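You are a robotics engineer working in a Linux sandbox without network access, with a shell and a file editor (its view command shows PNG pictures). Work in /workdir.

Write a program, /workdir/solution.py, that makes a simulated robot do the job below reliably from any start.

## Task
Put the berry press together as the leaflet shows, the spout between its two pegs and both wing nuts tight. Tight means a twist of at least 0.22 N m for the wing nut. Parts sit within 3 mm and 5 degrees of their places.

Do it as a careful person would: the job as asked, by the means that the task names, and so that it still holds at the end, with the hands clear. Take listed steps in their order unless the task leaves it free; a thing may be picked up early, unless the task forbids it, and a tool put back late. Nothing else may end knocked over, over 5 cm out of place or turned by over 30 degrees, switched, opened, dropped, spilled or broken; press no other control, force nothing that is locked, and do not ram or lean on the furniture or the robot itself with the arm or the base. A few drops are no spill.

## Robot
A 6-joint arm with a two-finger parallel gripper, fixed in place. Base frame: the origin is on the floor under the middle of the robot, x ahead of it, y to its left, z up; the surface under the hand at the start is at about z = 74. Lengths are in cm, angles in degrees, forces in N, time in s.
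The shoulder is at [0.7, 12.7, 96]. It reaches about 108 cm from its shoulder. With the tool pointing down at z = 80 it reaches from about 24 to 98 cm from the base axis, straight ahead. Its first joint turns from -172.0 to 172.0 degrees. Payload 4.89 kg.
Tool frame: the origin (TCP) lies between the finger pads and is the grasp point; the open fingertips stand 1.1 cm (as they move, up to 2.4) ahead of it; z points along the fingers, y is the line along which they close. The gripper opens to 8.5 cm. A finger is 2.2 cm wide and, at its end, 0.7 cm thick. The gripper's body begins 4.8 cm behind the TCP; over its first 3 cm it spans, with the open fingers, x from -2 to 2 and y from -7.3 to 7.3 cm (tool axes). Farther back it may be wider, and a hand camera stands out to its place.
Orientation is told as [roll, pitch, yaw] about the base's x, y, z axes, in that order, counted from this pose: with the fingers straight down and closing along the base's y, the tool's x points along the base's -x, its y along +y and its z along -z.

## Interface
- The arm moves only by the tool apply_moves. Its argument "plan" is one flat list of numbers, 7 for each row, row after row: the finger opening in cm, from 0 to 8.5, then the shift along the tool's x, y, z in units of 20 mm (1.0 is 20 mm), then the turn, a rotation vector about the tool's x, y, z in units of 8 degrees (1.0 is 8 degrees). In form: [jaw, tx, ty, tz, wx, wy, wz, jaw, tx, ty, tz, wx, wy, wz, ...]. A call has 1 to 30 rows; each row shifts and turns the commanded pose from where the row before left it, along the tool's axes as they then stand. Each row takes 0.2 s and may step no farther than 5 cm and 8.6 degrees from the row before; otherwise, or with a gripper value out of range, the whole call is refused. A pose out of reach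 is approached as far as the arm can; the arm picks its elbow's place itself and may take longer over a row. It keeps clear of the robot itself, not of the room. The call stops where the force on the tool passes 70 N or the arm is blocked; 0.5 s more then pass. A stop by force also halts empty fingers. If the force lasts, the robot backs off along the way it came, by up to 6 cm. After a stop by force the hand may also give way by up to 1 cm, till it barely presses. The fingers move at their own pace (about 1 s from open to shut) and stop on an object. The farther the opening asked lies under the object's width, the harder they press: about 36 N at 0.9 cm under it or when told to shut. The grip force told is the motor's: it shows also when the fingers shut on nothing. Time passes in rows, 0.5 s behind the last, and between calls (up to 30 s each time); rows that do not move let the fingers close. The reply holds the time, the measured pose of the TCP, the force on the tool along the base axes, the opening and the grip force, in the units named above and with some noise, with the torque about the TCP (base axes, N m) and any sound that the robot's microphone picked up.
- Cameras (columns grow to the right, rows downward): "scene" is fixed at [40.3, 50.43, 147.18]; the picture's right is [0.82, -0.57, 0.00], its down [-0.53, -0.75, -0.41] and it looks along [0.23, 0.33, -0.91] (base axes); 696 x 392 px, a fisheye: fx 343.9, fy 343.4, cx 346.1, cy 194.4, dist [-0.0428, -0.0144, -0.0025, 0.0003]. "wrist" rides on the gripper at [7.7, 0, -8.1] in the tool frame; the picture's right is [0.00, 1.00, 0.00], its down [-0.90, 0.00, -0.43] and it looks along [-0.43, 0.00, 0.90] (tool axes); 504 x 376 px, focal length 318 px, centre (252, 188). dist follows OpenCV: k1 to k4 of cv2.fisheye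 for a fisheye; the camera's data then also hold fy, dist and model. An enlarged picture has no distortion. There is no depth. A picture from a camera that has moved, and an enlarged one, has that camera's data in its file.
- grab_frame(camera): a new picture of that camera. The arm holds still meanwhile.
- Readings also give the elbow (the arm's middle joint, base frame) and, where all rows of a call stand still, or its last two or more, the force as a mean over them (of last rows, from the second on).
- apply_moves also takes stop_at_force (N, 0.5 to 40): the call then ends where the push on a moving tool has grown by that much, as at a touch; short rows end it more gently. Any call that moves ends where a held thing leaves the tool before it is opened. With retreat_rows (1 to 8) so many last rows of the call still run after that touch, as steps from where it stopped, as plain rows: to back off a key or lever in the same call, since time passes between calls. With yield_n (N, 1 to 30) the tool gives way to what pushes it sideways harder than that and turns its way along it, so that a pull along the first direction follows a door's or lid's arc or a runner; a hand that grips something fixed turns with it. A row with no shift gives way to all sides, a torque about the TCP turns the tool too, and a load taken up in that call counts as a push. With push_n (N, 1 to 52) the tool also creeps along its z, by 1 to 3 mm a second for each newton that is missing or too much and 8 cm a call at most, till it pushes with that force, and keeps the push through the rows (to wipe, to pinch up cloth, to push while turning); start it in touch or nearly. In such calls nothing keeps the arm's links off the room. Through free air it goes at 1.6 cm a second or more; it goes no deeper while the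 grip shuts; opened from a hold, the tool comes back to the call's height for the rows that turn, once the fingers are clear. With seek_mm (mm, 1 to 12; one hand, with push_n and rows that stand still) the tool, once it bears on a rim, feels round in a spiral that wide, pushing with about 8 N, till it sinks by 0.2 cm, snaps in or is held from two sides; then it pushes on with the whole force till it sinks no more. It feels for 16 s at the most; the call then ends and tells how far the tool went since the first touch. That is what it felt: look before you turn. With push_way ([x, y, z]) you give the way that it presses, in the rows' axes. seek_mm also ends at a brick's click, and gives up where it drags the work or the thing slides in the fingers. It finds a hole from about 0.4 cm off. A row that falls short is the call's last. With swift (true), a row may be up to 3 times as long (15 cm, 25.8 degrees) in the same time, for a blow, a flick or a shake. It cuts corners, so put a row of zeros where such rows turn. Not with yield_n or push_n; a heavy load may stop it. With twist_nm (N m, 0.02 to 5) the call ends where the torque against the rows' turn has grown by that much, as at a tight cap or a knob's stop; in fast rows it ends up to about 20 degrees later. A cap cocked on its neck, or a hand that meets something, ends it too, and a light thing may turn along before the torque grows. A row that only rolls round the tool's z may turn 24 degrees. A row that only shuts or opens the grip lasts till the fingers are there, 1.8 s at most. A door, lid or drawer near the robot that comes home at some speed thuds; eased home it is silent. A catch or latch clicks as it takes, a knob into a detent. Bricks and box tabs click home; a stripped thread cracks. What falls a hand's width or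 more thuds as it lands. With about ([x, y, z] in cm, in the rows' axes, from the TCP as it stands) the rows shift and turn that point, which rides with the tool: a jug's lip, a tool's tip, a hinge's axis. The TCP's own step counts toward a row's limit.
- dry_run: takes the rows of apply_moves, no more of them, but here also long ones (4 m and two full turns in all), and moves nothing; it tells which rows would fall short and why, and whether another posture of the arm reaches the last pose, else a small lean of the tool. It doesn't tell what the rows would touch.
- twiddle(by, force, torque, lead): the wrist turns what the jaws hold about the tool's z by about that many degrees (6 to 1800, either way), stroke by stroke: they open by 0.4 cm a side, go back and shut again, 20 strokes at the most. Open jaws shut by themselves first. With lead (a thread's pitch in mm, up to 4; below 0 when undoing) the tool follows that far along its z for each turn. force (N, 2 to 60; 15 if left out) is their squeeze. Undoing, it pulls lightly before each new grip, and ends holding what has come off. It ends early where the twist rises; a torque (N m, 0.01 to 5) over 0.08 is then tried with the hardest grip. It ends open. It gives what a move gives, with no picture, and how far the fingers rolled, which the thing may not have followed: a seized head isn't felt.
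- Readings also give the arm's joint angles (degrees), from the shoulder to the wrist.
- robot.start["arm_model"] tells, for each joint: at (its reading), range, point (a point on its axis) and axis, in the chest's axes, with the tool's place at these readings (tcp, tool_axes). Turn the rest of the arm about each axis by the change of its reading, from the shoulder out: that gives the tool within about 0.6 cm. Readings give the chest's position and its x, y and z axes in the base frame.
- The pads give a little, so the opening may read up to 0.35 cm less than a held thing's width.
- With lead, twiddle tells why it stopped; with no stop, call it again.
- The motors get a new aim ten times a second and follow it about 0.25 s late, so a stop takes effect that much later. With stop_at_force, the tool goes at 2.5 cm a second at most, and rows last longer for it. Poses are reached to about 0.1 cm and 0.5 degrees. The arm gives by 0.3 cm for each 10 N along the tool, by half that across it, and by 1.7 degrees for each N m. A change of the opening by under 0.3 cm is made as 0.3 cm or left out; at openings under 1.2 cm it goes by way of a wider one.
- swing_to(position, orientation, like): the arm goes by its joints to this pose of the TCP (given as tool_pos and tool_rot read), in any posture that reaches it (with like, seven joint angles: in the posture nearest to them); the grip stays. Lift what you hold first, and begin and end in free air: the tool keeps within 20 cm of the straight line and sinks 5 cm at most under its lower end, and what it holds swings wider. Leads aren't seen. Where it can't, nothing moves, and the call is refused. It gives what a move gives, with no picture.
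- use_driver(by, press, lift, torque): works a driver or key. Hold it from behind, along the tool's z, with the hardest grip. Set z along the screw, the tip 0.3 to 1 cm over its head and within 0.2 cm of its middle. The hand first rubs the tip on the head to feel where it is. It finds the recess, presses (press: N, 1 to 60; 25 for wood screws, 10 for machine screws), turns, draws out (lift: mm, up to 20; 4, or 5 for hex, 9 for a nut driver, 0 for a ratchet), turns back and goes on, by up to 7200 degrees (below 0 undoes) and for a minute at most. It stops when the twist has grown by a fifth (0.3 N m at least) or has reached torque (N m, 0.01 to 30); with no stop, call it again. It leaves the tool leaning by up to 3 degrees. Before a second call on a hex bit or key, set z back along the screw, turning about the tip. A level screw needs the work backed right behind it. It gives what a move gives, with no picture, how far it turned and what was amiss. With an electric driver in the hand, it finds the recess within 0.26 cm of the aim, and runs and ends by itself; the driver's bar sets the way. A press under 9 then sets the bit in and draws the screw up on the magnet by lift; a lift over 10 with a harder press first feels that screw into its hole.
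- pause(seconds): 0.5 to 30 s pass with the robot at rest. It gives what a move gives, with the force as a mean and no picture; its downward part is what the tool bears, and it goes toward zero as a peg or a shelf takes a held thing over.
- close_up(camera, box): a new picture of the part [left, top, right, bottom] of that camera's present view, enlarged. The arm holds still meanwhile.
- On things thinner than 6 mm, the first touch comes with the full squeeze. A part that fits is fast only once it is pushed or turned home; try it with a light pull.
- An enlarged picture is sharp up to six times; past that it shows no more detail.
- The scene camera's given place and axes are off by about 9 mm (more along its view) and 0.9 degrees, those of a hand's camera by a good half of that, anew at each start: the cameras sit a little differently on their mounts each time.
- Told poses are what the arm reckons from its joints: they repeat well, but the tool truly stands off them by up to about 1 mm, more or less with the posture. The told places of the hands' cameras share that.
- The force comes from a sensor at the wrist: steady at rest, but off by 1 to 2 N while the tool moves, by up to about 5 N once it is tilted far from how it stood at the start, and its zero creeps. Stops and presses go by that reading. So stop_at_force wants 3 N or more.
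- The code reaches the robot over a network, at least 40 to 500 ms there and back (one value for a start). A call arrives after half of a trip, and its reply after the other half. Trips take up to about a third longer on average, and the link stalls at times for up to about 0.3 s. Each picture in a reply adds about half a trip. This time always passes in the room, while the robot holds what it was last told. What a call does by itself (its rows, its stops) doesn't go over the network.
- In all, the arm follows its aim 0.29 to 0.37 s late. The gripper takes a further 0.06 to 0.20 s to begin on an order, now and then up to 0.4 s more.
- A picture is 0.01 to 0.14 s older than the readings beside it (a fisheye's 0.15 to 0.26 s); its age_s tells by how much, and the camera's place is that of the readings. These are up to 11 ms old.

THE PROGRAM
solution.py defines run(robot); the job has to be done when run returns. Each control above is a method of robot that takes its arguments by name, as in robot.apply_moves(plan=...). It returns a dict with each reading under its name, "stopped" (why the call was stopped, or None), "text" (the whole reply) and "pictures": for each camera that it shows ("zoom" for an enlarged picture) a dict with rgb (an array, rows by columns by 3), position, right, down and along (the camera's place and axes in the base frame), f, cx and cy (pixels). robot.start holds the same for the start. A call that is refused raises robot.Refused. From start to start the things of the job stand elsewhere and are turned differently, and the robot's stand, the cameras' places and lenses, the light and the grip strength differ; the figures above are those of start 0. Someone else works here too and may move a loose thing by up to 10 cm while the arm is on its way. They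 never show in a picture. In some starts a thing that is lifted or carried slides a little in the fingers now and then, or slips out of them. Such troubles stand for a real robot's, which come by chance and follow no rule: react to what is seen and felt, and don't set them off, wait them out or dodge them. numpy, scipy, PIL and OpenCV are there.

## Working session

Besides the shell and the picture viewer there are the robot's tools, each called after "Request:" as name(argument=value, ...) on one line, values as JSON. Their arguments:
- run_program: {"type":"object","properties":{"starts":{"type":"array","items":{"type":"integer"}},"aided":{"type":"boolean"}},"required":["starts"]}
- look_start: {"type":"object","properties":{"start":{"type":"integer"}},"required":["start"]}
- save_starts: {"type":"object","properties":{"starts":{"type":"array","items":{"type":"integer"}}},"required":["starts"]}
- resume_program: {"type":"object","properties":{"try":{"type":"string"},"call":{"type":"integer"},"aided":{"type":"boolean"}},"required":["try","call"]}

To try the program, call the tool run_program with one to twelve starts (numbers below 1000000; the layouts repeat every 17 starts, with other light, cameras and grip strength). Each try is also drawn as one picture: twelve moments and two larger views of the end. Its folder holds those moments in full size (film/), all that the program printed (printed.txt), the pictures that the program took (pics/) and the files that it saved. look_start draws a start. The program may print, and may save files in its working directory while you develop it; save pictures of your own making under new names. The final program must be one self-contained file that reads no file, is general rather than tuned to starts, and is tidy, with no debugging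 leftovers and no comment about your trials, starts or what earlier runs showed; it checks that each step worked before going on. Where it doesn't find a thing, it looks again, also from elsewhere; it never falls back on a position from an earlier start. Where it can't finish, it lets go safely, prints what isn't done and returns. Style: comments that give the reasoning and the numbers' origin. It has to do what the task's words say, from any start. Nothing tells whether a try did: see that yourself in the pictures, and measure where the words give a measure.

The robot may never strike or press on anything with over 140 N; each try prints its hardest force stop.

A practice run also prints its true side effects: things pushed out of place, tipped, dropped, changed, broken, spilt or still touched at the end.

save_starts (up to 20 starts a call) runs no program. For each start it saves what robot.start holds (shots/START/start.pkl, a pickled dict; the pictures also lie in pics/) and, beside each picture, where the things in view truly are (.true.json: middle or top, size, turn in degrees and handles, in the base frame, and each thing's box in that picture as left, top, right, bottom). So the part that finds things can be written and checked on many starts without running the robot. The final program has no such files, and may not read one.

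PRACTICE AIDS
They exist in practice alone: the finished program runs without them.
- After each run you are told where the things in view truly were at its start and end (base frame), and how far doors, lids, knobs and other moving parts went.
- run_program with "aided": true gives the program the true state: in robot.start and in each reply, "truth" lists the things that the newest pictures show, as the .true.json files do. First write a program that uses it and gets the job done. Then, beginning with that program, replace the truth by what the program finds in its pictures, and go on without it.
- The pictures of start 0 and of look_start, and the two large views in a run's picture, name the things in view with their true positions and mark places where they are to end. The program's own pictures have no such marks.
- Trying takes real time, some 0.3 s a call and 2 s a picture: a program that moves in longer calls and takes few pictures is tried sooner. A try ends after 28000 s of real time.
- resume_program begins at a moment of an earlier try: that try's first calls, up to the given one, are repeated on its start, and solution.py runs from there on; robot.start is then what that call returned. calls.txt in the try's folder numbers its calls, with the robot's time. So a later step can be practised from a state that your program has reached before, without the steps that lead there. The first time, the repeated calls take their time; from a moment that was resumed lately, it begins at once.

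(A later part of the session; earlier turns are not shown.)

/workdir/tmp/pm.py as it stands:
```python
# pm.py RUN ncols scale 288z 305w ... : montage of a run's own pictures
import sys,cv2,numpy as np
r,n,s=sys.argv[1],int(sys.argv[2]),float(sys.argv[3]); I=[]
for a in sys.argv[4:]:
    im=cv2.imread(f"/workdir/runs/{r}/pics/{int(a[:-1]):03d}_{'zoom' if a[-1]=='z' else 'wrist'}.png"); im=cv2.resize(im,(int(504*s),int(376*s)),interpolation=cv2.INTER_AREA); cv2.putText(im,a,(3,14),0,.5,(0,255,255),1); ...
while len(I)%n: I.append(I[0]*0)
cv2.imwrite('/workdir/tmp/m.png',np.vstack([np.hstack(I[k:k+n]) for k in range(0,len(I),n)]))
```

```bash
cd /workdir && sed -n 1,117p src/6_job.py; sed -n 152,447p src/6_job.py
```

```text
# ---------------------------------------------------------------------------------------------
# Holding and placing
# ---------------------------------------------------------------------------------------------

ATTEMPTS = 8                                  # for each step; a part can slip several times over
NEAR, LEVEL = 0.3, 5.0                        # the task's 3 mm and 5 degrees
FALLEN = 25.0                                 # up to this tilt, the usual grips take a part
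HOVER = 6.0                                   # height over a grip from which it is checked
CLEAR = 2.2                                   # height over a seat's entry from which it is aimed at
PITCH = 0.15                                  # how far a nut sinks in one turn
THREAD_START = 19.9                           # over the table: a nut slides down the rod so far
TIGHT = 0.42                                  # N m at rest; the task's 0.22 plus the sensor's noise

# Places to try beside a seat. Each catches a part from 0.15 cm off, so they overlap.
PECKS = [(0, 0), (0.22, 0), (-0.22, 0), (0, 0.22), (0, -0.22), (0.44, 0), (-0.44, 0)]


class Grip:
    """A way to hold a part: the tool's pose in the part's frame, and the finger openings.

    tip is where the middle of the fingertips' edge goes when the tool is upright. A leaning
    tool is raised and put ahead, so that the lower corner of that edge takes its place.
    width is the part's; before and after are the openings for coming and for letting go.
    """

    def __init__(self, tip, yaw, lean, width, before, after, cost=0.0, cant=np.eye(4)):
        slant = np.sin(np.radians(lean))
        tip = np.array(tip) + along(yaw) * 1.3 * slant + UP * 1.1 * abs(slant)
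        self.pose = at(tip, cant @ tool_pose(0, 0, 0, yaw, lean)) @ shift(-UP * fingertip(width))
        self.width, self.before, self.after = width, before, after
        self.cost = cost + abs(lean) / 30
        self.way = UP                         # the side from which the hand comes
        self.swing = np.eye(4)                # how the part turns as the fingers shut on it
        self.kind = (width, round(yaw / 10), lean)


def leans(most):
    """A leaning tool reaches farther, and past what stands in the way."""
    return range(-most, most + 1, 15)


GRIPS = {
    # One finger deep in a stave's pocket and one outside: the rim alone gives too little hold.
    # Canted, the fingers bear where the pan's weight presses. The two grips next to the spout lie
    # aside, to miss a peg; they are the best, as the hand then need not pass between the rods.
    PAN: [Grip(along(a) * 7.4 + along(a + 90) * aside + UP * 1.1, a + side, lean, 2.12, 2.5, 2.5,
               cost=0.8 * (a <= 180) + abs(lean) / 8, cant=turn(along(a + 90) * 8))
          for a, aside in ((0, 0), (45, 0), (90, 0), (135, 0), (180, 0), (225, 0.5), (315, -0.5))
          for side in (90, -90) for lean in (0, 8, -8, 16, -16)],
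    # By the faces, or by the edges where a rod leaves no room for a finger.
    STAVE: [Grip(UP * tip, yaw + side, lean, *openings, cost=(tip - 7.8) / 2 + yaw / 300)
            for yaw, openings in ((0, (1.0, 2.6, 1.8)), (90, (3.8, 4.8, 4.6)))
            for tip in (7.8, 8.7) for side in (0, 180) for lean in leans(15)],
    # By its wall, and not deep: the inner finger comes down on a stave's top.
    HOOP: [Grip(along(a) * 6.0 + UP * 1.3, a + side, lean, 1.3, 3.5, 2.4, cost=abs(lean) / 30)
           for a in range(0, 360, 45) for side in (90, -90) for lean in leans(15)],
    # By its stem, with the whole length of the pads.
    RAM: [Grip(UP * 8.4, yaw, lean, 3.2, 5.5, 4.5)
          for yaw in range(0, 360, 30) for lean in leans(30)],
    # Off its middle, so that the camera sees one of the holes.
    BEAM: [Grip(UP * 0.4 - along(yaw) * 4, yaw, lean, 3.6, 5.5, 5.0)
           for yaw in (0, 180) for lean in leans(30)],
    # By the hub, with the wings between the fingers; or by the wing tips.
    NUT: [*(Grip(UP * 0.38, yaw + off, lean, HUB_WIDTH, 3.8, 3.8, cost=abs(off) / 50)
            for yaw in (0, 180) for off in (0, 22, -22) for lean in leans(45)),
          *(Grip(UP * 0.9, yaw, lean, 4.9, 6.2, 6.0, cost=1.0)
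            for yaw in (90, 270) for lean in leans(45))],
}

# Where a part that has fallen over can be pinched: a point, the way across it, and the width.
PINCHES = {
    STAVE: [(UP * z, way, width) for z in (1.8, 5.5, 9.2) for way, width in ((EX, 3.8), (EY, 1.0))],
    BEAM: [([x, 0, 1.1], way, width) for x in (0, 4, -4) for way, width in ((EY, 3.6), (UP, 2.2))],
    RAM: [*((UP * z, along(a), 3.2) for z in (5.5, 8) for a in range(0, 180, 20)),
          ([4.0, 0, 0.95], UP, 1.9)],
    NUT: [(UP * 2.0, EX, 4.8), (UP * 0.9, UP, 1.8)],
}
# Tilts at which these may be let go: their middles are then still over their feet. A nut is
# always left tilted, since the fingers have to stand upright to catch its lower wing.
RIGHTS_ITSELF = {NUT: [20], RAM: [0, 30], BEAM: [0, 40]}


def rescue_grips(part):
    """Grips from above on a part that has fallen over. At best the fingers are canted to lie
    flat on its faces. Level ones need less room, and the part then turns between them."""
    grips, body = [], Solids(part.shape.solids)
    for point, way, width in PINCHES.get(part.shape, []) if tilt_of(part.pose) > FALLEN else []:
        point, way = moved(part.pose, point), part.pose[:3, :3] @ way
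        slope = np.degrees(np.arcsin(way[2]))
        deepest = min(1.5, point[2] - part.corners()[:, 2].min() - 0.08)
        depths = {deepest, min(deepest, 0.4), -0.5} if part.shape in (STAVE, BEAM) else {deepest}
        cants = {0, slope} if 5 < abs(slope) < 35 and part.shape is not NUT else {0}
        if disc := part.shape is RAM and width < 2:     # canted the other way, they reach farther
            cants |= {-slope, -1.7 * slope}
        spares = (1.8, 0.6)                   # of the opening; the narrow one fits beside a wall
        for angle, depth, side, lean, spare in product(cants, depths, (90, -90), leans(60), spares):
            cant, askew = turn(along(bearing(way) - 90) * angle), abs(slope - angle)
            if askew > 60 or depth < 0 and width > 3:
                continue
            grip = Grip(point - cant[:3, 2] * depth, bearing(way) + side, lean, width,
                        min(width + spare + askew / 25, 6.6), width + 1.2,
                        abs(angle) / 30 + askew / 15 - depth - spare, cant)
            grip.pose, grip.way = inv(part.pose) @ grip.pose, cant[:3, 2] @ part.pose[:3, :3]
            if disc:
                swing = turn(along(bearing(way) - 90) * (angle - slope))
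                grip.swing = inv(part.pose) @ at(point, swing) @ shift(-point) @ part.pose
            palm = hand_balls(width)
            palm = palm[palm[:, 2] < -4]
            if (body.distance(moved(grip.pose, palm[:, :3])) > palm[:, 3]).all():
                grips.append(grip)
    return grips


class Seat:
    """Where a part goes: poses that are all as good, in the frame of the thing that bears it.

    entry is how far over its seat the part first meets something, force the push (N) that tells

    def __init__(self, scene):
        self.scene, self.arm, self.eye = scene, scene.arm, scene.eye
        self.grip = None                      # the one in use
        self.failures = []                    # grips that went wrong; others are tried first

    def ease(self, poses, obstacles, opening):
        """How comfortably the hand fits at these poses: up to 2, and below 0 if it doesn't."""
        room = min(self.arm.room(pose, obstacles, opening) for pose in poses)
        return min(room, 1) + min(map(self.arm.ease, poses)) if room > 0.05 else -np.inf

    def roomiest(self, options, skip, opening):
        """Of some lists of poses, the one that leaves the hand most room."""
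        obstacles = self.arm.obstacles(skip)
        scores = [self.ease(poses, obstacles, opening) for poses in options]
        if max(scores) < 0:
            raise NoWay('there is no room for the hand')
        return options[np.argmax(scores)]

    def choose(self, part, seat, grips):
        """The grip and the index of the seat's pose that leave most room at both ends."""
        obstacles = self.arm.obstacles([part], floor=0)
        at_seat = self.arm.obstacles([part] + seat.brushed, floor=0)
        best = Choice(-np.inf, None, None)
        for grip in grips:
            poses = [part.pose @ shift(grip.way * height) @ grip.pose for height in (0, HOVER)]
            taking = 0 if self.arm.held else self.ease(poses, obstacles, grip.before)
            taking -= grip.cost + 0.5 * self.failures.count(grip.kind)
            holding = inv(grip.swing) @ grip.pose
            for index in range(len(seat.poses)):
                if taking + 2 > best.score:
                    poses = [seat.pose(index, z) @ holding for z in (0, seat.entry + CLEAR)]
                    score = taking + self.ease(poses, at_seat, grip.after)
                    if score > best.score:
                        best = Choice(score, grip, index)
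        return best if best.grip else None

    def take(self, part, grip):
        """Checks the part's place from close by, comes down by feel, grips it and lifts it."""
        arm, way = self.arm, part.pose[:3, :3] @ grip.way
        self.grip = grip
        arm.travel(shift(way * HOVER) @ part.pose @ grip.pose)
        arm.grip(grip.before)
        if self.eye.best_fit([self.eye.zoom(part.points())], [part], [part.pose],
                             (0.5, 0.5, 0, 0, 0, 0 if part.shape is RAM else 4)) < TRACKED:
            if part in self.scene.stock:      # from now on it is looked for apart from its holder
                self.scene.forget(part)
            raise Setback(f'the {part.name} is not where it was')
        grasp = part.pose @ grip.pose
        arm.settle(shift(way * 3) @ grasp)
        if not arm.touch(grasp, 7, 0.3):
            arm.settle(grasp, 0.08)
        short = (place(arm.pose) - place(grasp)) @ way
        self.scene.forget(part)
        if short > 0.3:
            raise Setback(f'the fingers met something over the {part.name}')
        try:
            arm.grip(0.0)
        except Setback:                       # a part that turns between the fingers ends the call
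            arm.grip(0.0)
        if arm.gap < 0.6 or grip in GRIPS[part.shape] and abs(arm.gap - grip.width) > PADS_GIVE:
            arm.grip(grip.before)
            raise Setback(f'the fingers missed the {part.name}')
        arm.held, arm.hold = part, inv(shift(way * short) @ grasp) @ part.pose @ grip.swing
        arm.width = arm.gap if np.allclose(grip.swing, np.eye(4)) else min(arm.gap, grip.width)
        arm.rise(5.2, 1.2)                    # clear of all that lies flat on the table

    def convey(self, goal):
        """Takes the held part to the press, low for as much of the way as it can: the farther a
        part falls if it slips, the worse it lands. Only the pan can stay low all the way. The
        others rise 11 cm before the press, where the hand would still get at them."""
        arm, cargo = self.arm, self.arm.cargo()
        if arm.held.shape is PAN:
            return arm.travel(goal, 3.0, self.round_the_rods(goal))
        obstacles = arm.obstacles()
        press = Solids([solid for thing in self.scene.press for solid in thing.planes()])

        def free(pose):
            return (arm.room(pose, obstacles, arm.gap, cargo) > 2
                    and press.distance(moved(pose, cargo[:, :3])).min() > 11)

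        level = arm.line(arm.aim, at(np.r_[place(goal)[:2], arm.aim[2, 3]], goal), 1.5, 6.0)
        if len(stretch := list(takewhile(free, level))) > 3:
            with suppress(NoWay):
                arm.travel(stretch[-1], 3.0, [stretch[-1:]])
        arm.travel(goal, 3.0)

    def round_the_rods(self, goal):
        """Routes that take the pan round a rod and in between the two, not over their tops.
        They run 2 cm higher than the goal, in case it sags in the fingers."""
        arm, base = self.arm, self.scene.base.pose
        start = at(np.r_[place(arm.aim)[:2], goal[2, 3] + 2], arm.aim)
        yield [start, goal]
        side = base[:3, 0] * np.sign(place(inv(base) @ arm.held.pose)[0])
        for out, aside in product((-13, 13, -17), (0, 10, 16, 22)):     # its radius is 8.2 cm
            gate = shift(base[:3, 1] * out + UP * 2) @ goal
            corner = place(gate @ arm.hold) + side * aside
            for turned in arm.line(start, gate, 1e3, 45)[::-1] + [start]:
                yield [start, at(corner, turned @ arm.hold) @ inv(arm.hold), gate, goal]

    def aim_at(self, seat, index, slide=2.5):
        """Hovers over the seat, and looks at it and at the part until the two are in line. The
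        part may have slid so far; as a rule, by most of the pads' length."""
        arm, scene, part = self.arm, self.scene, self.arm.held
        for look in range(4):
            goal = seat.pose(index, seat.entry + CLEAR) @ inv(arm.hold)
            distance = norm(place(goal) - place(arm.aim))
            if seat.bearer in scene.press and distance > ROD_X:
                self.convey(goal)
            elif look == 0 or distance > 1.5:
                arm.travel(goal, 3.0)
            else:
                arm.move(goal, 1.0)
            wide = self.eye.snap()
            scene.fit_held([self.eye.zoom(part.points(), 1.5)], slide)
            if seat.bearer in scene.press and scene.track([wide], seat.bearer) < GONE:
                raise Setback(f'the {seat.bearer.name} is not where it was')
            wanted = moved(seat.pose(index, seat.entry + CLEAR), part.shape.edges[:, :3])
            if norm(part.points() - wanted).max() < 0.45:
                return

    def gauge(self, seat, hold):
        """Feels on a ledge how far the part has slid from an earlier hold. From above, the
        camera can miss that by 1 cm, and a stop on a rim would then pass for one in the seat."""
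        arm = self.arm
        deepest = (arm.pose @ (hold - arm.hold))[2, 3] + 0.6      # if it hasn't slid at all
        options = [[shift(UP * z) @ seat.bearer.pose @ ledge @ inv(arm.hold)
                    for z in (CLEAR, -deepest)] for ledge in seat.ledges]
        above, below = self.roomiest(options, [], arm.gap)
        arm.travel(above, 2.0)
        if not arm.touch(below, seat.force):
            raise Setback(f'the {arm.held.name} meets nothing where it should')
        slid = (arm.pose - below)[2, 3] - 0.6
        arm.hold = inv(arm.pose) @ shift(-UP * slid) @ arm.pose @ hold
        arm.rise(CLEAR, 1.0)

    def put(self, seat, index):
        """Lowers the held part into its seat, by feel, and lets go only when it is down.

        Where it meets a rim, it is lifted a little and tried beside that place; if that is in
        vain too, it is looked at anew.
        """
        arm, part = self.arm, self.arm.held
        for again in range(3):
            hold = arm.hold
            self.aim_at(seat, index)
            if seat.ledges and (again or abs(arm.hold - hold)[2, 3] > 0.25):
                self.gauge(seat, hold)
                self.aim_at(seat, index, 0.05)
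            short = seat.entry
            for x, y in PECKS:
                aside = shift([x, y, 0]) @ inv(arm.hold)
                arm.settle(seat.pose(index, short + 0.5) @ aside)
                arm.touch(seat.pose(index, -0.6) @ aside, seat.force)
                short = part.pose[2, 3] - seat.pose(index)[2, 3]
                if short < seat.slack:
                    part.pose = seat.pose(index)
                    return self.release()
                arm.rise(0.5)
            print(f'The {part.name} stopped {short:.1f} cm short of its place.')
            arm.rise(seat.entry + CLEAR - short - 0.5, 1.0)
        raise Setback(f'the {part.name} does not go in')

    def release(self):
        """Opens just enough, and takes the fingers up past the part's top."""
        arm = self.arm
        arm.let_go(self.grip.after)
        self.grip = None
        back = arm.aim @ shift(-UP * 3)       # a finger that leans far may lie under the part
        if tilt_of(arm.aim @ DOWN) > 35 and arm.linkage.solve(back):
            arm.move(back, 1.0)
        arm.rise(4.5, 1.5)

    def free_spots(self, part):
        """Seats on the table, best first: upright; so little tilted that the part falls on its
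        foot; and as it is, but turned round. Each has the three free spots that are handiest."""
        obstacles, corners = self.arm.obstacles([part], floor=0), np.vstack(part.shape.corners)
        flips = [np.eye(4)] + [end_over_end(part.shape)] * (part.shape in (STAVE, BEAM))
        spots = np.array(self.scene.spots)    # handy is: in mid reach, roomy, and near by
        room = np.minimum(obstacles.distance(spots + UP * 10), 15)
        far = np.abs(norm(spots[:, :2]) - 72) / 2 + 0.3 * norm(spots - place(part.pose))
        spots = spots[np.argsort(far - room)]
        for remaining in RIGHTS_ITSELF.get(part.shape, [0]) + [180]:
            attitudes = []
            for lean in (lean_of((part.pose @ flip)[:3, 2]) for flip in flips):
                pose = turn(-unit(lean) * max(norm(lean) - remaining, 0)) @ part.pose
                attitudes.append(shift(-moved(pose, corners).mean(0)) @ pose)
            options = ([part.on_table(flat(*spot, 180 * (remaining == 180)) @ t @ attitude)
                        for t in turns(360, 30) for attitude in attitudes] for spot in spots)
            free = ([pose for pose in poses
                     if obstacles.distance(moved(pose, part.shape.edges[:, :3])).min() > 3]
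                    for poses in options)
            poses = sum(islice(filter(None, free), 3), [])
            yield Seat(Thing('table', Shape(), np.eye(4)), poses, 1.5, 6, 1.5)

    def make_handy(self, part, seat):
        """Sets a part that has fallen over or lies awkwardly where it can be taken with ease."""
        lying = part.pose
        for spots in self.free_spots(part):
            if tilt_of(lying) < FALLEN:       # only spots from which it gets to its seat will do
                scores = []
                for part.pose in spots.poses:
                    choice = self.choose(part, seat, GRIPS[part.shape])
                    scores.append(choice.score if choice else -np.inf)
                part.pose = lying
                spots.poses = [pose for pose, score in zip(spots.poses, scores)
                               if score > max(scores) - 1]
            if choice := self.choose(part, spots, GRIPS[part.shape] + rescue_grips(part)):
                self.take(part, choice.grip)
                return self.put(spots, choice.index)
        self.nudge(part)

    def nudge(self, part):
        """Pushes a part that cannot be held by 8 cm, with the shut fingertips: to where there is
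        more room beside it and over it, and rather towards the robot and the table's middle."""
        arm, points, middle = self.arm, part.points(), part.middle()
        others, low = arm.obstacles([part], floor=0), part.corners()[:, 2].min()

        def gain(way):
            end = middle + 8 * way
            room = min(others.distance(points + 8 * way).min(), 4)
            room += min(others.distance(end[None] + UP * 12)[0], 8) / 2
            astray = norm(np.array(self.scene.spots) - end).min() + max(norm(end[:2]), 75)
            return room - astray / 4

        for way in sorted(map(along, range(0, 360, 15)), key=gain, reverse=True):
            if min(others.distance(points + far * way).min() for far in (2, 5, 8)) < -0.3:
                continue
            in_line = np.abs((points - middle) @ np.cross(UP, way)) < 1.1
            behind = ((points[in_line] - middle) @ way).min() - 1.8
            tips = [np.r_[(middle + (behind + far) * way)[:2], low + height]
                    for far, height in ((0, HOVER), (0, 0.25), (4, 0.25), (8.7, 0.25))]
            options = [[Grip(tip, yaw, lean, 0, 0, 0).pose for tip in tips]
                       for lean in (0, 20, 40, 60) for yaw in range(0, 360, 30)]
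            with suppress(NoWay):
                above, start, _, end = self.roomiest(options, [part], 0)
                arm.grip(0.0)
                arm.travel(above)
                if arm.touch(start, 6):
                    raise Setback(f'the fingers met something beside the {part.name}')
                arm.touch(end, 10, 0.5)
                arm.rise(HOVER, 1.5)
                part.pose = shift(8 * way) @ part.pose
                return self.scene.forget(part)
        raise Setback(f'there is no way to hold the {part.name}')

    def park(self):
        """Puts the held part on a free spot, or failing that on whatever is under it."""
        arm, part = self.arm, self.arm.held
        for spots in self.free_spots(part):
            if choice := self.choose(part, spots, [self.grip]):
                with suppress(NoWay):
                    return self.put(spots, choice.index)
        arm.touch(shift(-UP * 0.5) @ part.on_table(part.pose) @ inv(arm.hold), 6)
        self.release()

    def withdraw(self):
        """Goes straight up till the hand, and what it holds, are clear of everything."""
        arm = self.arm
        for _ in range(5):
            room = arm.room(arm.aim, arm.obstacles(), max(arm.jaw, arm.gap), arm.cargo())
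            if room > MARGINS[1] or arm.linkage.solve(shift(UP * 3) @ arm.aim) is None:
                return
            arm.rise(3.0, 1.5)

    def recover(self):
        """After a setback: takes the hand up, empties it, and trusts no earlier look."""
        if self.grip:
            self.failures.append(self.grip.kind)
        self.scene.seen.clear()
        self.withdraw()
        if self.arm.held is not None:
            self.park()
        self.grip = None

    def bring(self, part, seat):
        """Brings a part to its seat on the press, unless it is there already."""
        scene = self.scene
        scene.find(scene.base)
        if part in scene.press:
            return
        if part.shape is STAVE:
            scene.find(scene.holder)
        for _ in range(4):
            scene.find(part)
            if seat.holds(part):
                return scene.press.append(part)
            if choice := self.choose(part, seat, GRIPS[part.shape]):
                self.take(part, choice.grip)
                self.put(seat, choice.index)
                return scene.press.append(part)
            self.make_handy(part, seat)
        raise Setback(f'there is no way to bring the {part.name} to its place')


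# ---------------------------------------------------------------------------------------------
```

```bash
cd /workdir && ls runs/097_start328/pics | grep png | sort -n | awk -F_ '$1>440 && $1<570' | tr '\n' ' '; echo; awk '$1>=455 && $1<=560' runs/097_start328/calls.txt | awk '{printf "%s:%s:%s ", $1,$2,substr($4,1,5)}'; echo; echo;  ls runs/097_start330/pics | grep png | sort -n | awk -F_ '$1>660 && $1<860' | tr '\n' ' '; echo;  awk '$2>=1060 && $2<=1230' runs/097_start330/calls.txt | awk '{printf "%s:%s:%s ", $1,$2,substr($4,1,5)}'
```

```text
448_wrist.png 449_zoom.png 455_zoom.png 460_zoom.png 464_zoom.png 467_zoom.png 470_wrist.png 471_zoom.png 475_zoom.png 495_zoom.png 498_zoom.png 501_zoom.png 504_wrist.png 507_wrist.png 510_wrist.png 513_zoom.png 517_zoom.png 520_zoom.png 524_zoom.png 541_wrist.png 542_wrist.png 554_zoom.png 557_zoom.png 560_zoom.png 
455:872.4:grab_ 456:873.1:dry_r 457:876.5:apply 458:876.9:grab_ 459:879.9:dry_r 460:883.3:apply 461:883.9:close 462:884.5:dry_r 463:890.1:apply 464:890.5:close 465:891.2:dry_r 466:894.6:apply 467:895.0:close 468:900.7:dry_r 469:906.5:apply 470:908.6:apply 471:909.0:close 472:911.1:apply 473:912.3:apply 474:913.5:apply 475:914.7:apply 476:917.9:apply 477:919.2:apply 478:920.5:apply 479:921.7:apply 480:923.5:apply 481:926.1:apply 482:926.6:dry_r 483:928.6:apply 484:929.2:dry_r 485:936.2:apply 486:939.5:apply 487:939.9:grab_ 488:940.5:grab_ 489:942.6:apply 490:943.8:apply 491:945.0:apply 492:946.2:apply 493:948.9:apply 494:950.6:apply 495:952.3:apply 496:954.5:apply 497:955.0:dry_r 498:960.6:apply 499:962.6:apply 500:963.0:close 501:963.6:dry_r 502:969.3:apply 503:969.6:close 504:970.3:dry_r 505:973.9:apply 506:974.2:close 507:975.4:dry_r 508:978.5:apply 509:980.9:apply 510:981.4:dry_r 511:985.1:apply 512:987.5:apply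 513:988.7:apply 514:990.3:apply 515:990.8:dry_r 516:995.8:apply 517:998.2:apply 518:998.6:close 519:999.2:dry_r 520:1004.9:apply 521:1005.2:close 522:1005.9:dry_r 523:1009.5:apply 524:1009.9:close 525:1012.1:dry_r 526:1015.1:apply 527:1017.5:apply 528:1020.0:apply 529:1021.2:apply 530:1022.4:apply 531:1023.6:apply 532:1028.8:apply 533:1031.2:apply 534:1031.9:dry_r 535:1036.1:apply 536:1039.0:apply 537:1041.2:apply 538:1042.8:apply 539:1044.8:apply 540:1045.3:dry_r 541:1049.1:apply 542:1050.9:apply 543:1051.3:close 544:1051.9:dry_r 545:1057.5:apply 546:1058.0:close 547:1058.6:dry_r 548:1062.2:apply 549:1062.7:close 550:1063.5:dry_r 551:1067.1:apply 552:1067.5:close 553:1068.2:dry_r 554:1073.8:apply 555:1074.2:close 556:1074.8:dry_r 557:1078.4:apply 558:1078.8:close 559:1080.5:dry_r 560:1084.1:apply 

662_zoom.png 677_wrist.png 678_zoom.png 690_zoom.png 693_zoom.png 696_zoom.png 780_zoom.png 783_zoom.png 786_zoom.png 789_wrist.png 790_zoom.png 794_zoom.png 810_zoom.png 813_zoom.png 816_zoom.png 819_wrist.png 823_wrist.png 826_wrist.png 829_zoom.png 832_zoom.png 835_zoom.png 838_zoom.png 841_zoom.png 844_zoom.png 850_wrist.png 853_wrist.png 856_wrist.png 859_wrist.png 
651:1062.5:apply 652:1064.2:apply 653:1066.4:apply 654:1067.5:apply 655:1068.4:apply 656:1070.1:apply 657:1073.0:apply 658:1074.5:apply 659:1076.8:apply 660:1078.5:apply 661:1081.2:apply 662:1082.9:apply 663:1085.2:apply 664:1086.3:apply 665:1088.0:apply 666:1090.7:apply 667:1092.6:apply 668:1094.9:apply 669:1096.0:apply 670:1096.9:apply 671:1098.4:apply 672:1101.1:apply 673:1102.5:apply 674:1105.0:apply 675:1106.0:apply 676:1107.7:apply 677:1110.4:apply 678:1111.9:apply 679:1114.2:apply 680:1115.3:apply 681:1116.2:apply 682:1117.1:apply 683:1118.0:apply 684:1119.7:apply 685:1122.4:apply 686:1124.3:apply 687:1126.6:apply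 688:1127.7:apply 689:1129.2:apply 690:1131.9:apply 691:1133.4:apply 692:1135.7:apply 693:1136.8:apply 694:1137.7:apply 695:1138.5:apply 696:1140.2:apply 697:1142.9:apply 698:1144.4:apply 699:1146.7:apply 700:1147.8:apply 701:1148.7:apply 702:1149.6:apply 703:1150.5:apply 704:1152.2:apply 705:1158.9:apply 706:1160.4:apply 707:1162.7:apply 708:1163.8:apply 709:1165.5:apply 710:1173.0:apply 711:1175.3:apply 712:1177.6:apply 713:1178.7:apply 714:1179.6:apply 715:1180.5:apply 716:1181.3:apply 717:1182.9:apply 718:1185.8:apply 719:1187.2:apply 720:1189.1:apply 721:1189.3:dry_r 722:1194.6:apply 723:1195.9:apply 724:1196.0:close 725:1196.2:dry_r 726:1201.6:apply 727:1201.7:close 728:1202.0:dry_r 729:1205.2:apply 730:1205.4:close 731:1206.3:dry_r 732:1210.2:apply 733:1210.3:grab_ 734:1210.5:close 735:1211.0:dry_r 736:1213.5:apply 737:1215.2:apply 738:1215.3:close 739:1216.9:apply 740:1217.8:apply 741:1218.7:apply 742:1219.6:apply 743:1222.3:apply 744:1223.6:apply 745:1225.9:apply 746:1226.1:dry_r 747:1229.2:apply 748:1229.9:dry_r 
```

```bash
cd /workdir/tmp && ls ../runs/097_start328/pics | grep png | sort -n | awk -F_ '$1>555 && $1<630' | tr '\n' ' '; python3 pm.py 097_start328 4 0.62 524z 541w 542z 554z 557z 560z $(ls ../runs/097_start328/pics | grep png | sort -n | awk -F_ '$1>560 && $1<625 {printf "%s%s ", $1, substr($2,1,1)}' | cut -d' ' -f1-10) && cp m.png m1.png && python3 pm.py 097_start330 4 0.62 789w 790z 794z 810z 813z 816z 819w 823w 826w 829z 832z 835z && awk '$1>=743 && $1<=760' ../runs/097_start330/calls.txt | awk '{printf "%s:%s:%s ", $1,$2,substr($4,1,5)}'
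```

```text
557_zoom.png 560_zoom.png 573_zoom.png 576_zoom.png 579_zoom.png 599_zoom.png 602_zoom.png 605_zoom.png 608_zoom.png 611_zoom.png 614_zoom.png 617_zoom.png 620_zoom.png 623_zoom.png 627_wrist.png [ WARN:0@0.023] global loadsave.cpp:275 findDecoder imread_('/workdir/runs/097_start328/pics/542_zoom.png'): can't open/read file: check file path/integrity
Traceback (most recent call last):
  File "/workdir/tmp/pm.py", line 5, in <module>
    im=cv2.imread(f"/workdir/runs/{r}/pics/{int(a[:-1]):03d}_{'zoom' if a[-1]=='z' else 'wrist'}.png"); im=cv2.resize(im,(int(504*s),int(376*s)),interpolation=cv2.INTER_AREA); cv2.putText(im,a,(3,14),0,.5,(0,255,255),1); I.append(im)
                                                                                                           ~~~~~~~~~~^^^^^^^^^^^^^^^^^^^^^^^^^^^^^^^^^^^^^^^^^^^^^^^^^^^^^^^^^
cv2.error: OpenCV(4.12.0) /io/opencv/modules/imgproc/src/resize.cpp:4208: error: (-215:Assertion failed) !ssize.empty() in function 'resize'
```

View /workdir/tmp/m1.png

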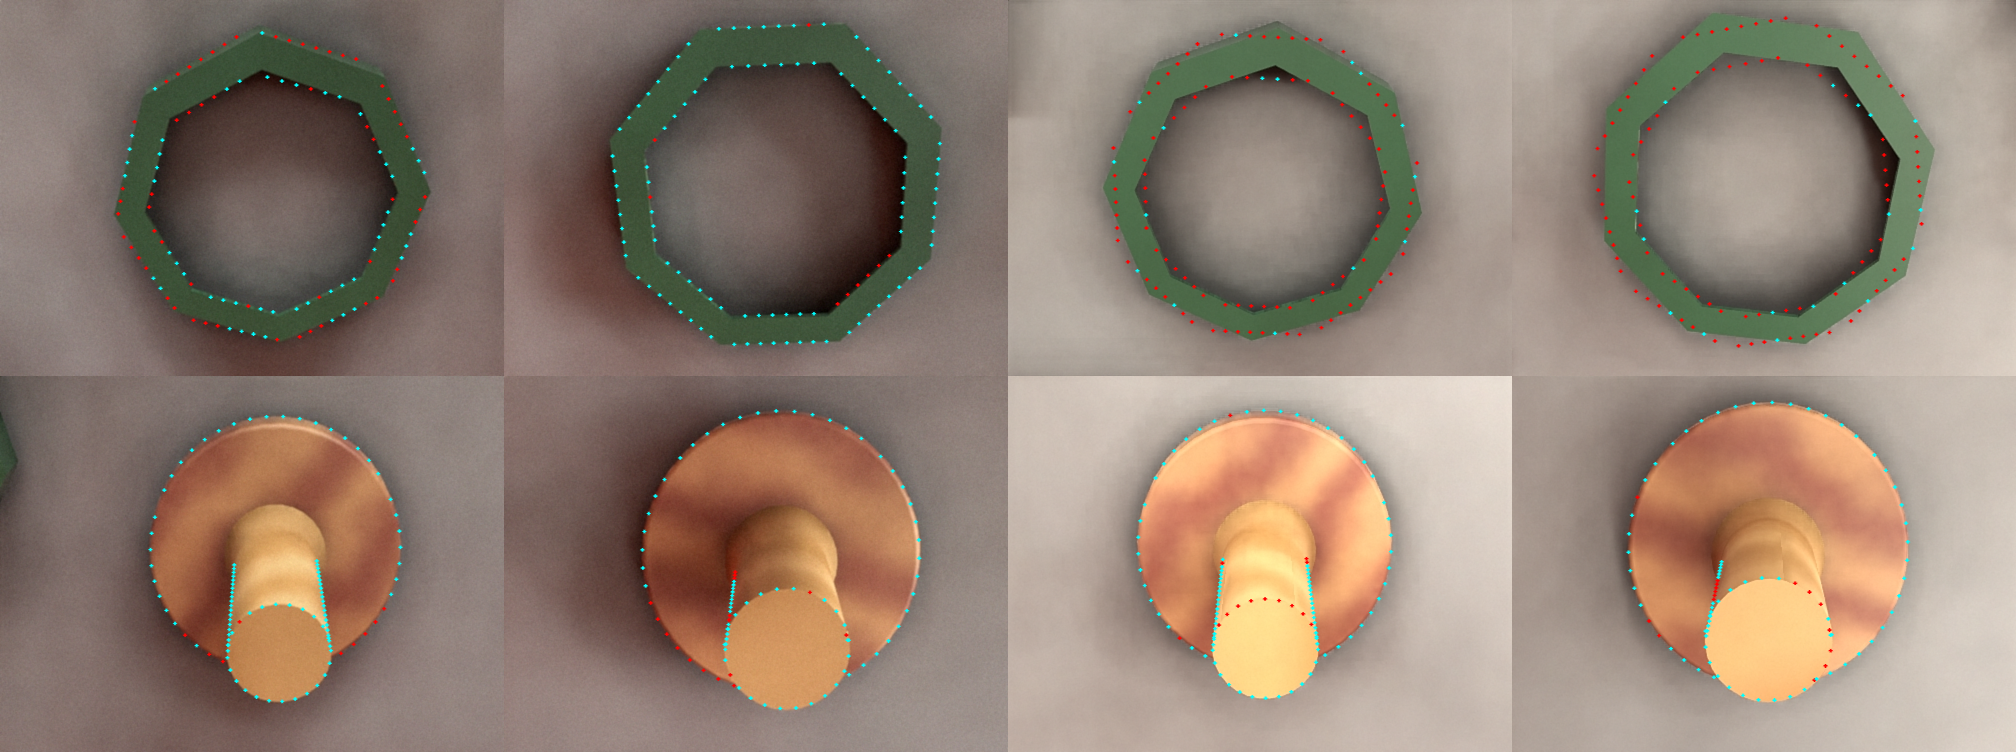

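View /workdir/tmp/m.png

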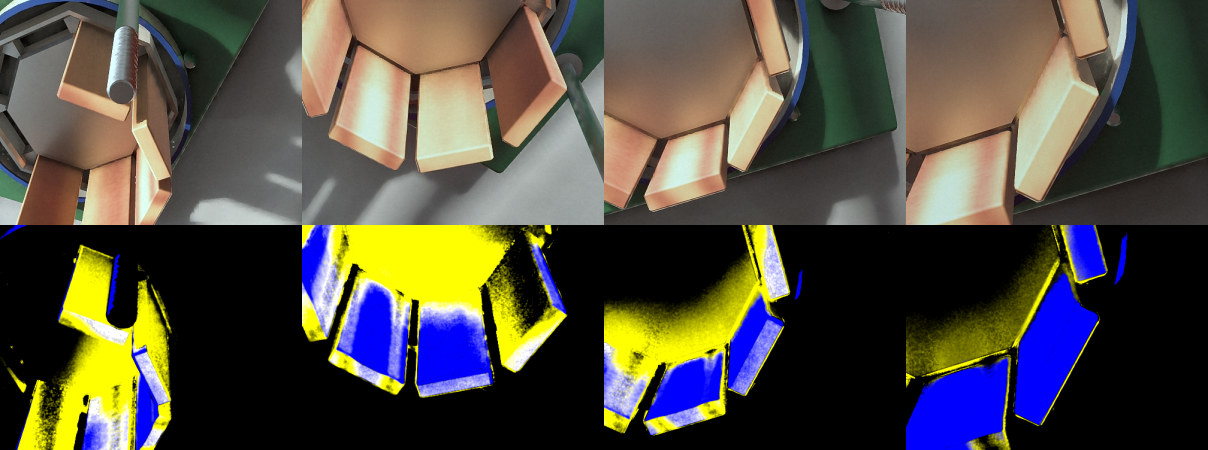

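```bash
cd /workdir/tmp && python3 pm.py 097_start328 4 0.62 524z 541w 542w 554z 557z 560z 573z 576z 579z 599z 602z 605z 608z 611z 614z 617z && cp m.png m1.png && python3 pm.py 097_start330 4 0.62 789w 790z 794z 810z 813z 816z 819w 823w 826w 829z 832z 835z && awk '$1>=743 && $1<=760' ../runs/097_start330/calls.txt | awk '{printf "%s:%s:%s ", $1,$2,substr($4,1,5)}'
```

```text
743:1222.3:apply 744:1223.6:apply 745:1225.9:apply 746:1226.1:dry_r 747:1229.2:apply 748:1229.9:dry_r 749:1232.6:apply 750:1234.2:pause 751:1234.4:dry_r 752:1237.9:apply 753:1240.0:apply 754:1240.1:close 755:1240.3:dry_r 756:1245.6:apply 757:1245.7:close 758:1245.9:dry_r 759:1249.2:apply 760:1249.3:close 
```

View /workdir/tmp/m1.png

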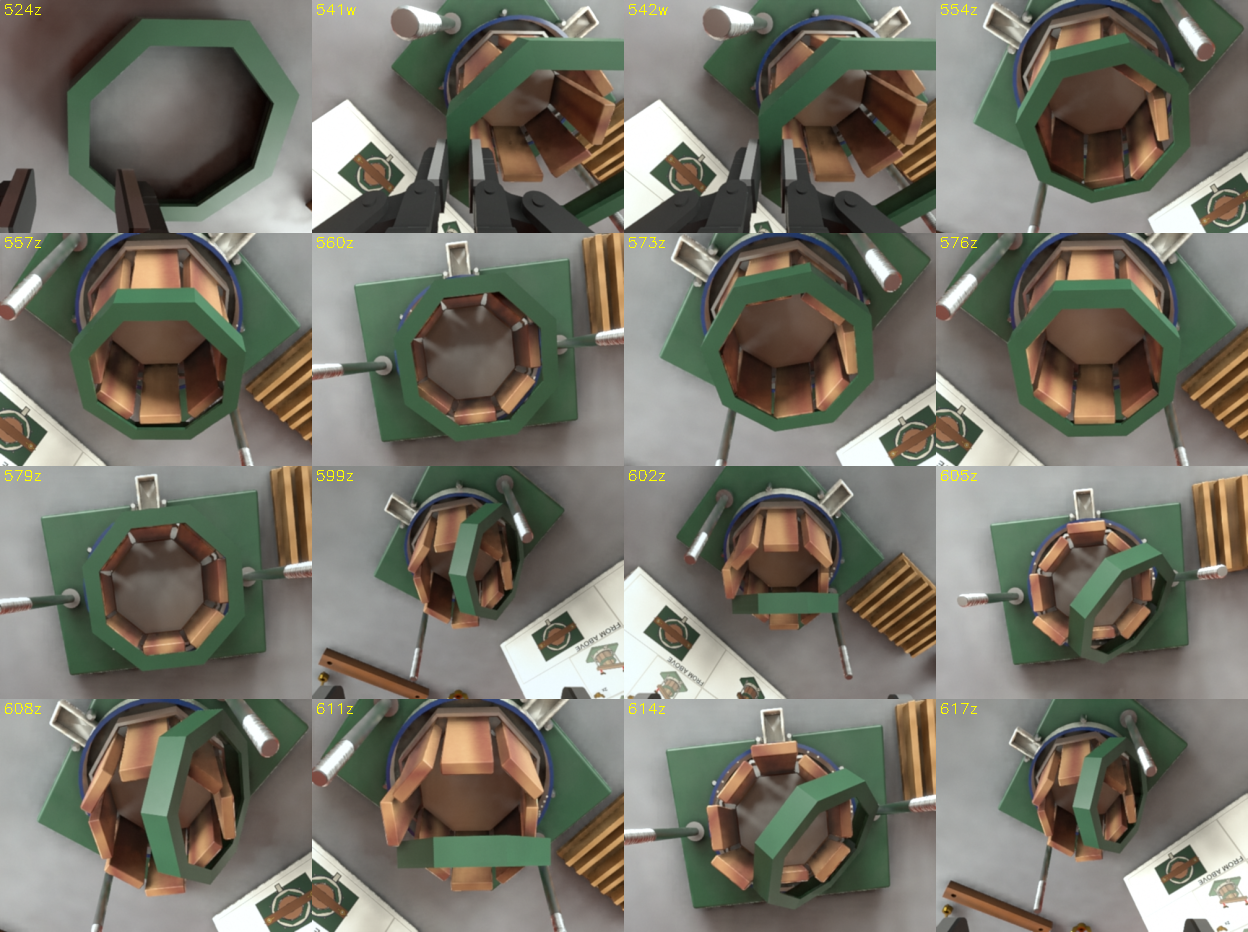

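View /workdir/tmp/m.png

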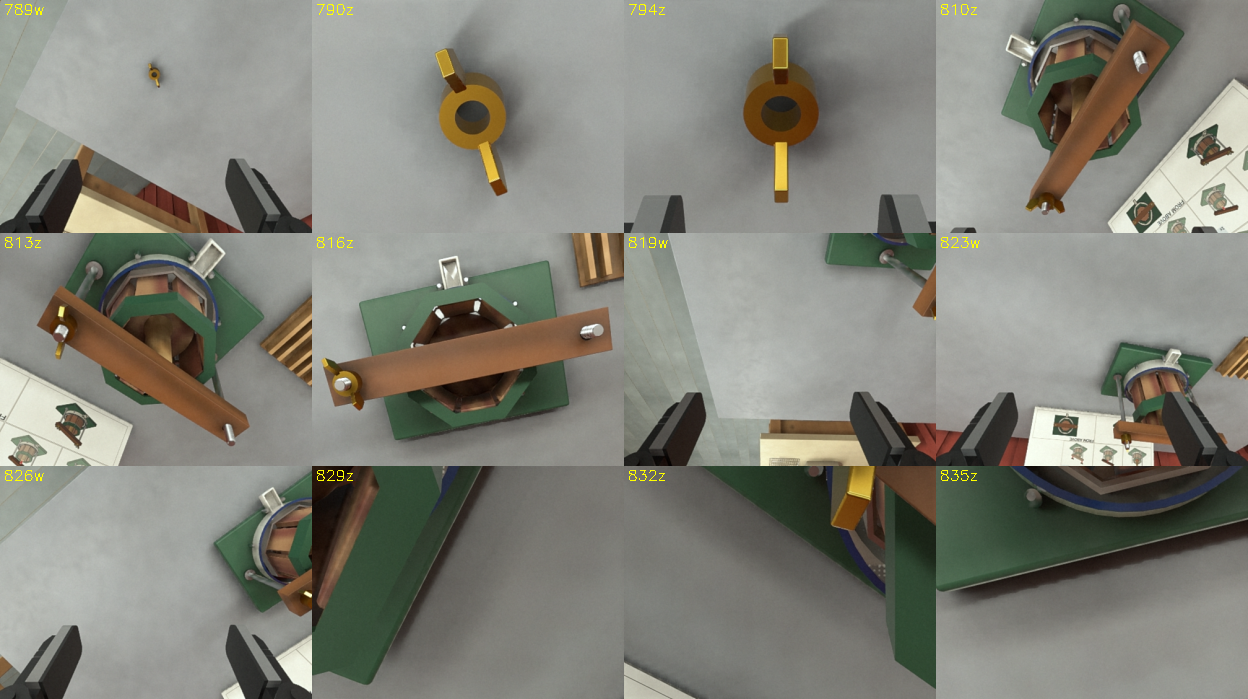

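```bash
cd /workdir && sed -n '/^class Arm/,$p' src/3_arm.py
```

```text
class Arm:
    """Moves the tool. Rows are steps from the commanded pose, so that pose is tracked here."""

    def __init__(self, robot, things):
        self.robot, self.things = robot, things
        self.linkage = Linkage(robot.start)
        self.reading = robot.start
        self.aim = self.pose
        self.jaw = 8.5
        self.held, self.hold, self.width = None, None, 0.0    # hold: its pose in the tool frame

    @property
    def pose(self):
        roll, pitch, yaw = self.reading['tool_rot']
        return flat(*self.reading['tool_pos'], yaw) @ turn(EY * pitch) @ turn(EX * roll) @ DOWN

    @property
    def gap(self):
        return self.reading['finger_gap']

    @property
    def roll(self):
        return self.reading['joint angles'][-1]

    def note(self, reading):
        """Takes in a reply, and notices when the held thing has turned or gone."""
        self.reading = reading
        if self.held is None:
            return
        self.held.pose = self.pose @ self.hold
        if self.gap < self.width - PADS_GIVE - 0.1 or 'left the tool' in (reading['stopped'] or ''):
            self.reading = self.robot.pause(seconds=1.0)     # the time the fingers need to shut
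            self.aim, self.width = self.pose, self.gap
            if self.gap > 0.25:
                raise Setback(f'the {self.held.name} turned in the fingers')
            lost, self.held = self.held, None
            lost.pose = lost.on_table(lost.pose)
            raise Setback(f'the {lost.name} slipped out of the fingers')

    # ----- plain moves

    def line(self, start, goal, step, angle, ease=False):
        """Poses along a straight line, turning the way that the last joint allows."""
        def split(pose):
            lean, middle = lean_of(-pose[:3, 2]), self.linkage.heading(pose)
            yaw = middle + wrap(yaw_of(turn(-lean) @ pose @ DOWN) - middle)
            return np.r_[place(pose), lean, yaw]

        a, b = split(start), split(goal)
        size = max(norm(b[:3] - a[:3]) / step, norm(b[3:] - a[3:]) / angle, 1e-3)
        count = int(np.ceil(1.6 * size + 1 if ease else size))
        shares = np.arange(1, count + 1) / count
        if ease:                              # the arm lags its aim: stop at corners, not cut them
            shares = (1 - np.cos(np.pi * shares)) / 2
        return [shift(c[:3]) @ turn(c[3:6]) @ turn(UP * c[6]) @ DOWN
                for c in a + np.outer(shares, b - a)]

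    def rows(self, path):
        steps = [inv(a) @ b for a, b in zip([self.aim] + path, path)]
        return [float(v) for s in steps for v in (self.jaw, *place(s) / 2, *rotvec(s) / 8)]

    def follow(self, path, **stops):
        """Runs a path; tells whether one of the stops that were asked for ended it."""
        for first in range(0, len(path), 30):
            part = path[first:first + 30]
            reading = self.robot.apply_moves(plan=self.rows(part), **stops)
            self.aim = part[-1]
            self.note(reading)
            if reading['stopped'] or 'out of reach' in reading['text']:
                self.aim = self.pose
                if stops and 'asked' in (reading['stopped'] or ''):
                    return True
                raise Setback(f"the arm stopped short ({reading['stopped'] or 'out of reach'})")
        return False

    def move(self, goal, step=4.4):
        self.follow(self.line(self.aim, goal, step, 7.8, ease=True))

    def rise(self, height, step=2.0):
        self.move(shift(UP * height) @ self.aim, step)

    def settle(self, goal, within=0.05):
        """Moves to the goal and takes out what the joints' friction leaves of the way."""
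        if not np.allclose(goal, self.aim):
            self.move(goal, 2.0)
        for _ in range(3):
            miss = place(goal) - place(self.pose)
            twist = rotvec(goal @ inv(self.pose))
            if norm(miss) < within and norm(twist) < 5 * within:
                break
            self.follow([at(place(self.aim) + miss, turn(twist) @ self.aim)])
            self.aim = goal

    def touch(self, goal, force, step=0.3):
        """Goes slowly towards the goal; tells whether it met something on the way.

        The force reading can jump as the tool starts, so a stop far from the goal is tried again.
        """
        for _ in range(2):
            met = self.follow(self.line(self.aim, goal, step, 2.0), stop_at_force=force)
            if not met or norm(place(goal) - place(self.pose)) < 0.9:
                break
        return met

    def twist(self, angle, pitch, step, **stops):
        """Rolls about the tool's axis, clockwise from above, and follows a thread down."""
        shares = np.linspace(0, angle, int(np.ceil(abs(angle) / step)) + 1)[1:]
        return self.follow([self.aim @ flat(0, 0, pitch * a / 360, a) for a in shares], **stops)

    def rest(self):
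        """A reading whose forces are means, taken after they have settled."""
        self.note(self.robot.pause(seconds=1.5))
        return self.reading

    def grip(self, opening):
        self.jaw = opening
        self.follow([self.aim])

    def let_go(self, opening):
        self.held = None
        self.grip(opening)

    # ----- moves that keep clear of the things

    def obstacles(self, skip=(), floor=TABLE):
        table = np.array([[0, 0, 1, -floor]])
        return Solids([table] + [solid for thing in self.things for solid in thing.planes()
                                 if thing is not self.held and thing not in skip])

    def room(self, pose, obstacles, opening, cargo=None):
        """The least distance of arm, hand and cargo from the obstacles; -inf out of reach."""
        solved = self.linkage.solve(pose)
        if solved is None or abs(solved[0]) > ROLL_LIMIT:
            return -np.inf
        hand = hand_balls(opening)
        if cargo is not None:
            hand = np.vstack([hand, cargo])
        balls = np.vstack([solved[2], np.c_[moved(pose, hand[:, :3]), hand[:, 3]]])
        if (balls[:, 2] - balls[:, 3]).min() < TABLE - 0.1:
            return -np.inf
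        return (obstacles.distance(balls[:, :3]) - balls[:, 3]).min()

    def ease(self, pose):
        """0 to 1: how far a pose is from the end of the reach (6 cm) and of the roll (25 deg).
        One that points over 45 degrees sideways or back is too hard to get to and away from."""
        ahead, left, _ = moved(turn(-UP * self.linkage.heading(pose)), pose[:3, 2])
        if np.hypot(min(ahead, 0), left) > 0.72:
            return -np.inf
        roll, spare, _ = self.linkage.solve(pose)
        return min(1, spare / 6, (ROLL_LIMIT - abs(roll)) / 25)

    def cargo(self):
        if self.held is None:
            return None
        points = moved(self.hold, self.held.shape.edges[::2, :3])
        return np.c_[points, np.full(len(points), 0.1)]

    def routes(self, goal):
        """Lists of corners from here to the goal, shortest first: straight, or up and over."""
        def above(pose, height, back):
            inward = -unit(place(pose) * [1, 1, 0])
            return at(np.r_[place(pose)[:2], max(height, pose[2, 3])] + inward * back, pose)

        found = [[goal]]
        heights = np.arange(min(self.aim[2, 3], goal[2, 3]), TABLE + 48, 3.0)
        for height, back1, back2 in product(heights, (0, 7, 16, -7), (0, 7, 16, -7)):
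            up, down = above(self.aim, height, back1), above(goal, height, back2)
            if self.linkage.solve(up) is None or self.linkage.solve(down) is None:
                continue
            found.append([up, down, goal])
            if back1 == back2 or 0 in (back1, back2):
                halfway = self.line(up, down, 1e3, 1e3, ease=True)[0]
                for radius in (46, 60):       # round the front of the press, or clear of the body
                    way = along((bearing(place(up)) + bearing(place(down))) / 2) * radius
                    found.append([up, at(way + UP * halfway[2, 3], halfway), down, goal])

        def length(corners):
            points = np.array([place(pose) for pose in [self.aim] + corners])
            return norm(np.diff(points, axis=0)).sum() + 3 * len(corners)
        return sorted(found, key=length)

    def travel(self, goal, step=4.4, preferred=()):
        """Goes to the goal, clear of all known things: by the first of the preferred routes that
        will do, or else by the shortest one."""
        obstacles, cargo = self.obstacles(), self.cargo()
        opening = max(self.gap, self.jaw)
        near_start, near_goal = (self.room(end, obstacles, opening, cargo) - 0.15
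                                 for end in (self.aim, goal))
        if not np.isfinite(near_goal):
            raise NoWay('a pose is out of reach')
        known, excused = {}, 0
        if not np.isfinite(near_start):       # just past a limit, it needs some steps to get back
            near_start, excused = 0.0, 3

        def funnel(pose, end, room):          # a tight place is left and entered steeply
            aside = norm((pose - end)[:2, 3]) + 0.15 * norm(rotvec(pose @ inv(end)))
            return room + 0.4 * aside

        def clear(a, b, margin):
            key = (a.tobytes(), b.tobytes(), margin)
            if key not in known:
                poses = self.line(a, b, 1.5, 6.0)[excused if a is self.aim else 0:]
                known[key] = all(self.room(pose, obstacles, opening, cargo)
                                 >= min(funnel(pose, a, near_start) if a is self.aim else margin,
                                        funnel(pose, b, near_goal) if b is goal else margin, margin)
                                 for pose in poses[::5] + poses)
            return known[key]

        def paths():
            for margin, corners in chain(product(MARGINS[1:], preferred),
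                                         product(MARGINS, self.routes(goal))):
                legs = [(a, b) for a, b in zip([self.aim] + corners, corners)
                        if not np.allclose(a, b, atol=1e-3)]
                if all(clear(a, b, margin) for a, b in legs):
                    yield [pose for a, b in legs for pose in self.line(a, b, step, 7.8, ease=True)]

        for path in islice(paths(), 80):      # only the robot knows where its own body is
            sparse = path[::-(len(path) // 30 + 1)][::-1]
            if not path or 'fall short' not in self.robot.dry_run(plan=self.rows(sparse))['text']:
                self.follow(path)
                return
        raise NoWay('there is no clear way for the arm')


def viewing_pose(target, distance, yaw, lean=0.0):
    """The tool pose that has the target in the middle of the part of the picture that the
    fingers leave free, which lies 12 degrees over the camera's axis."""
    pose = tool_pose(0, 0, 0, yaw, lean)
    way = moved(pose @ turn(EY * 12), CAMERA_WAY)
    return at(target - way * distance - moved(pose, CAMERA_AT), pose)
```

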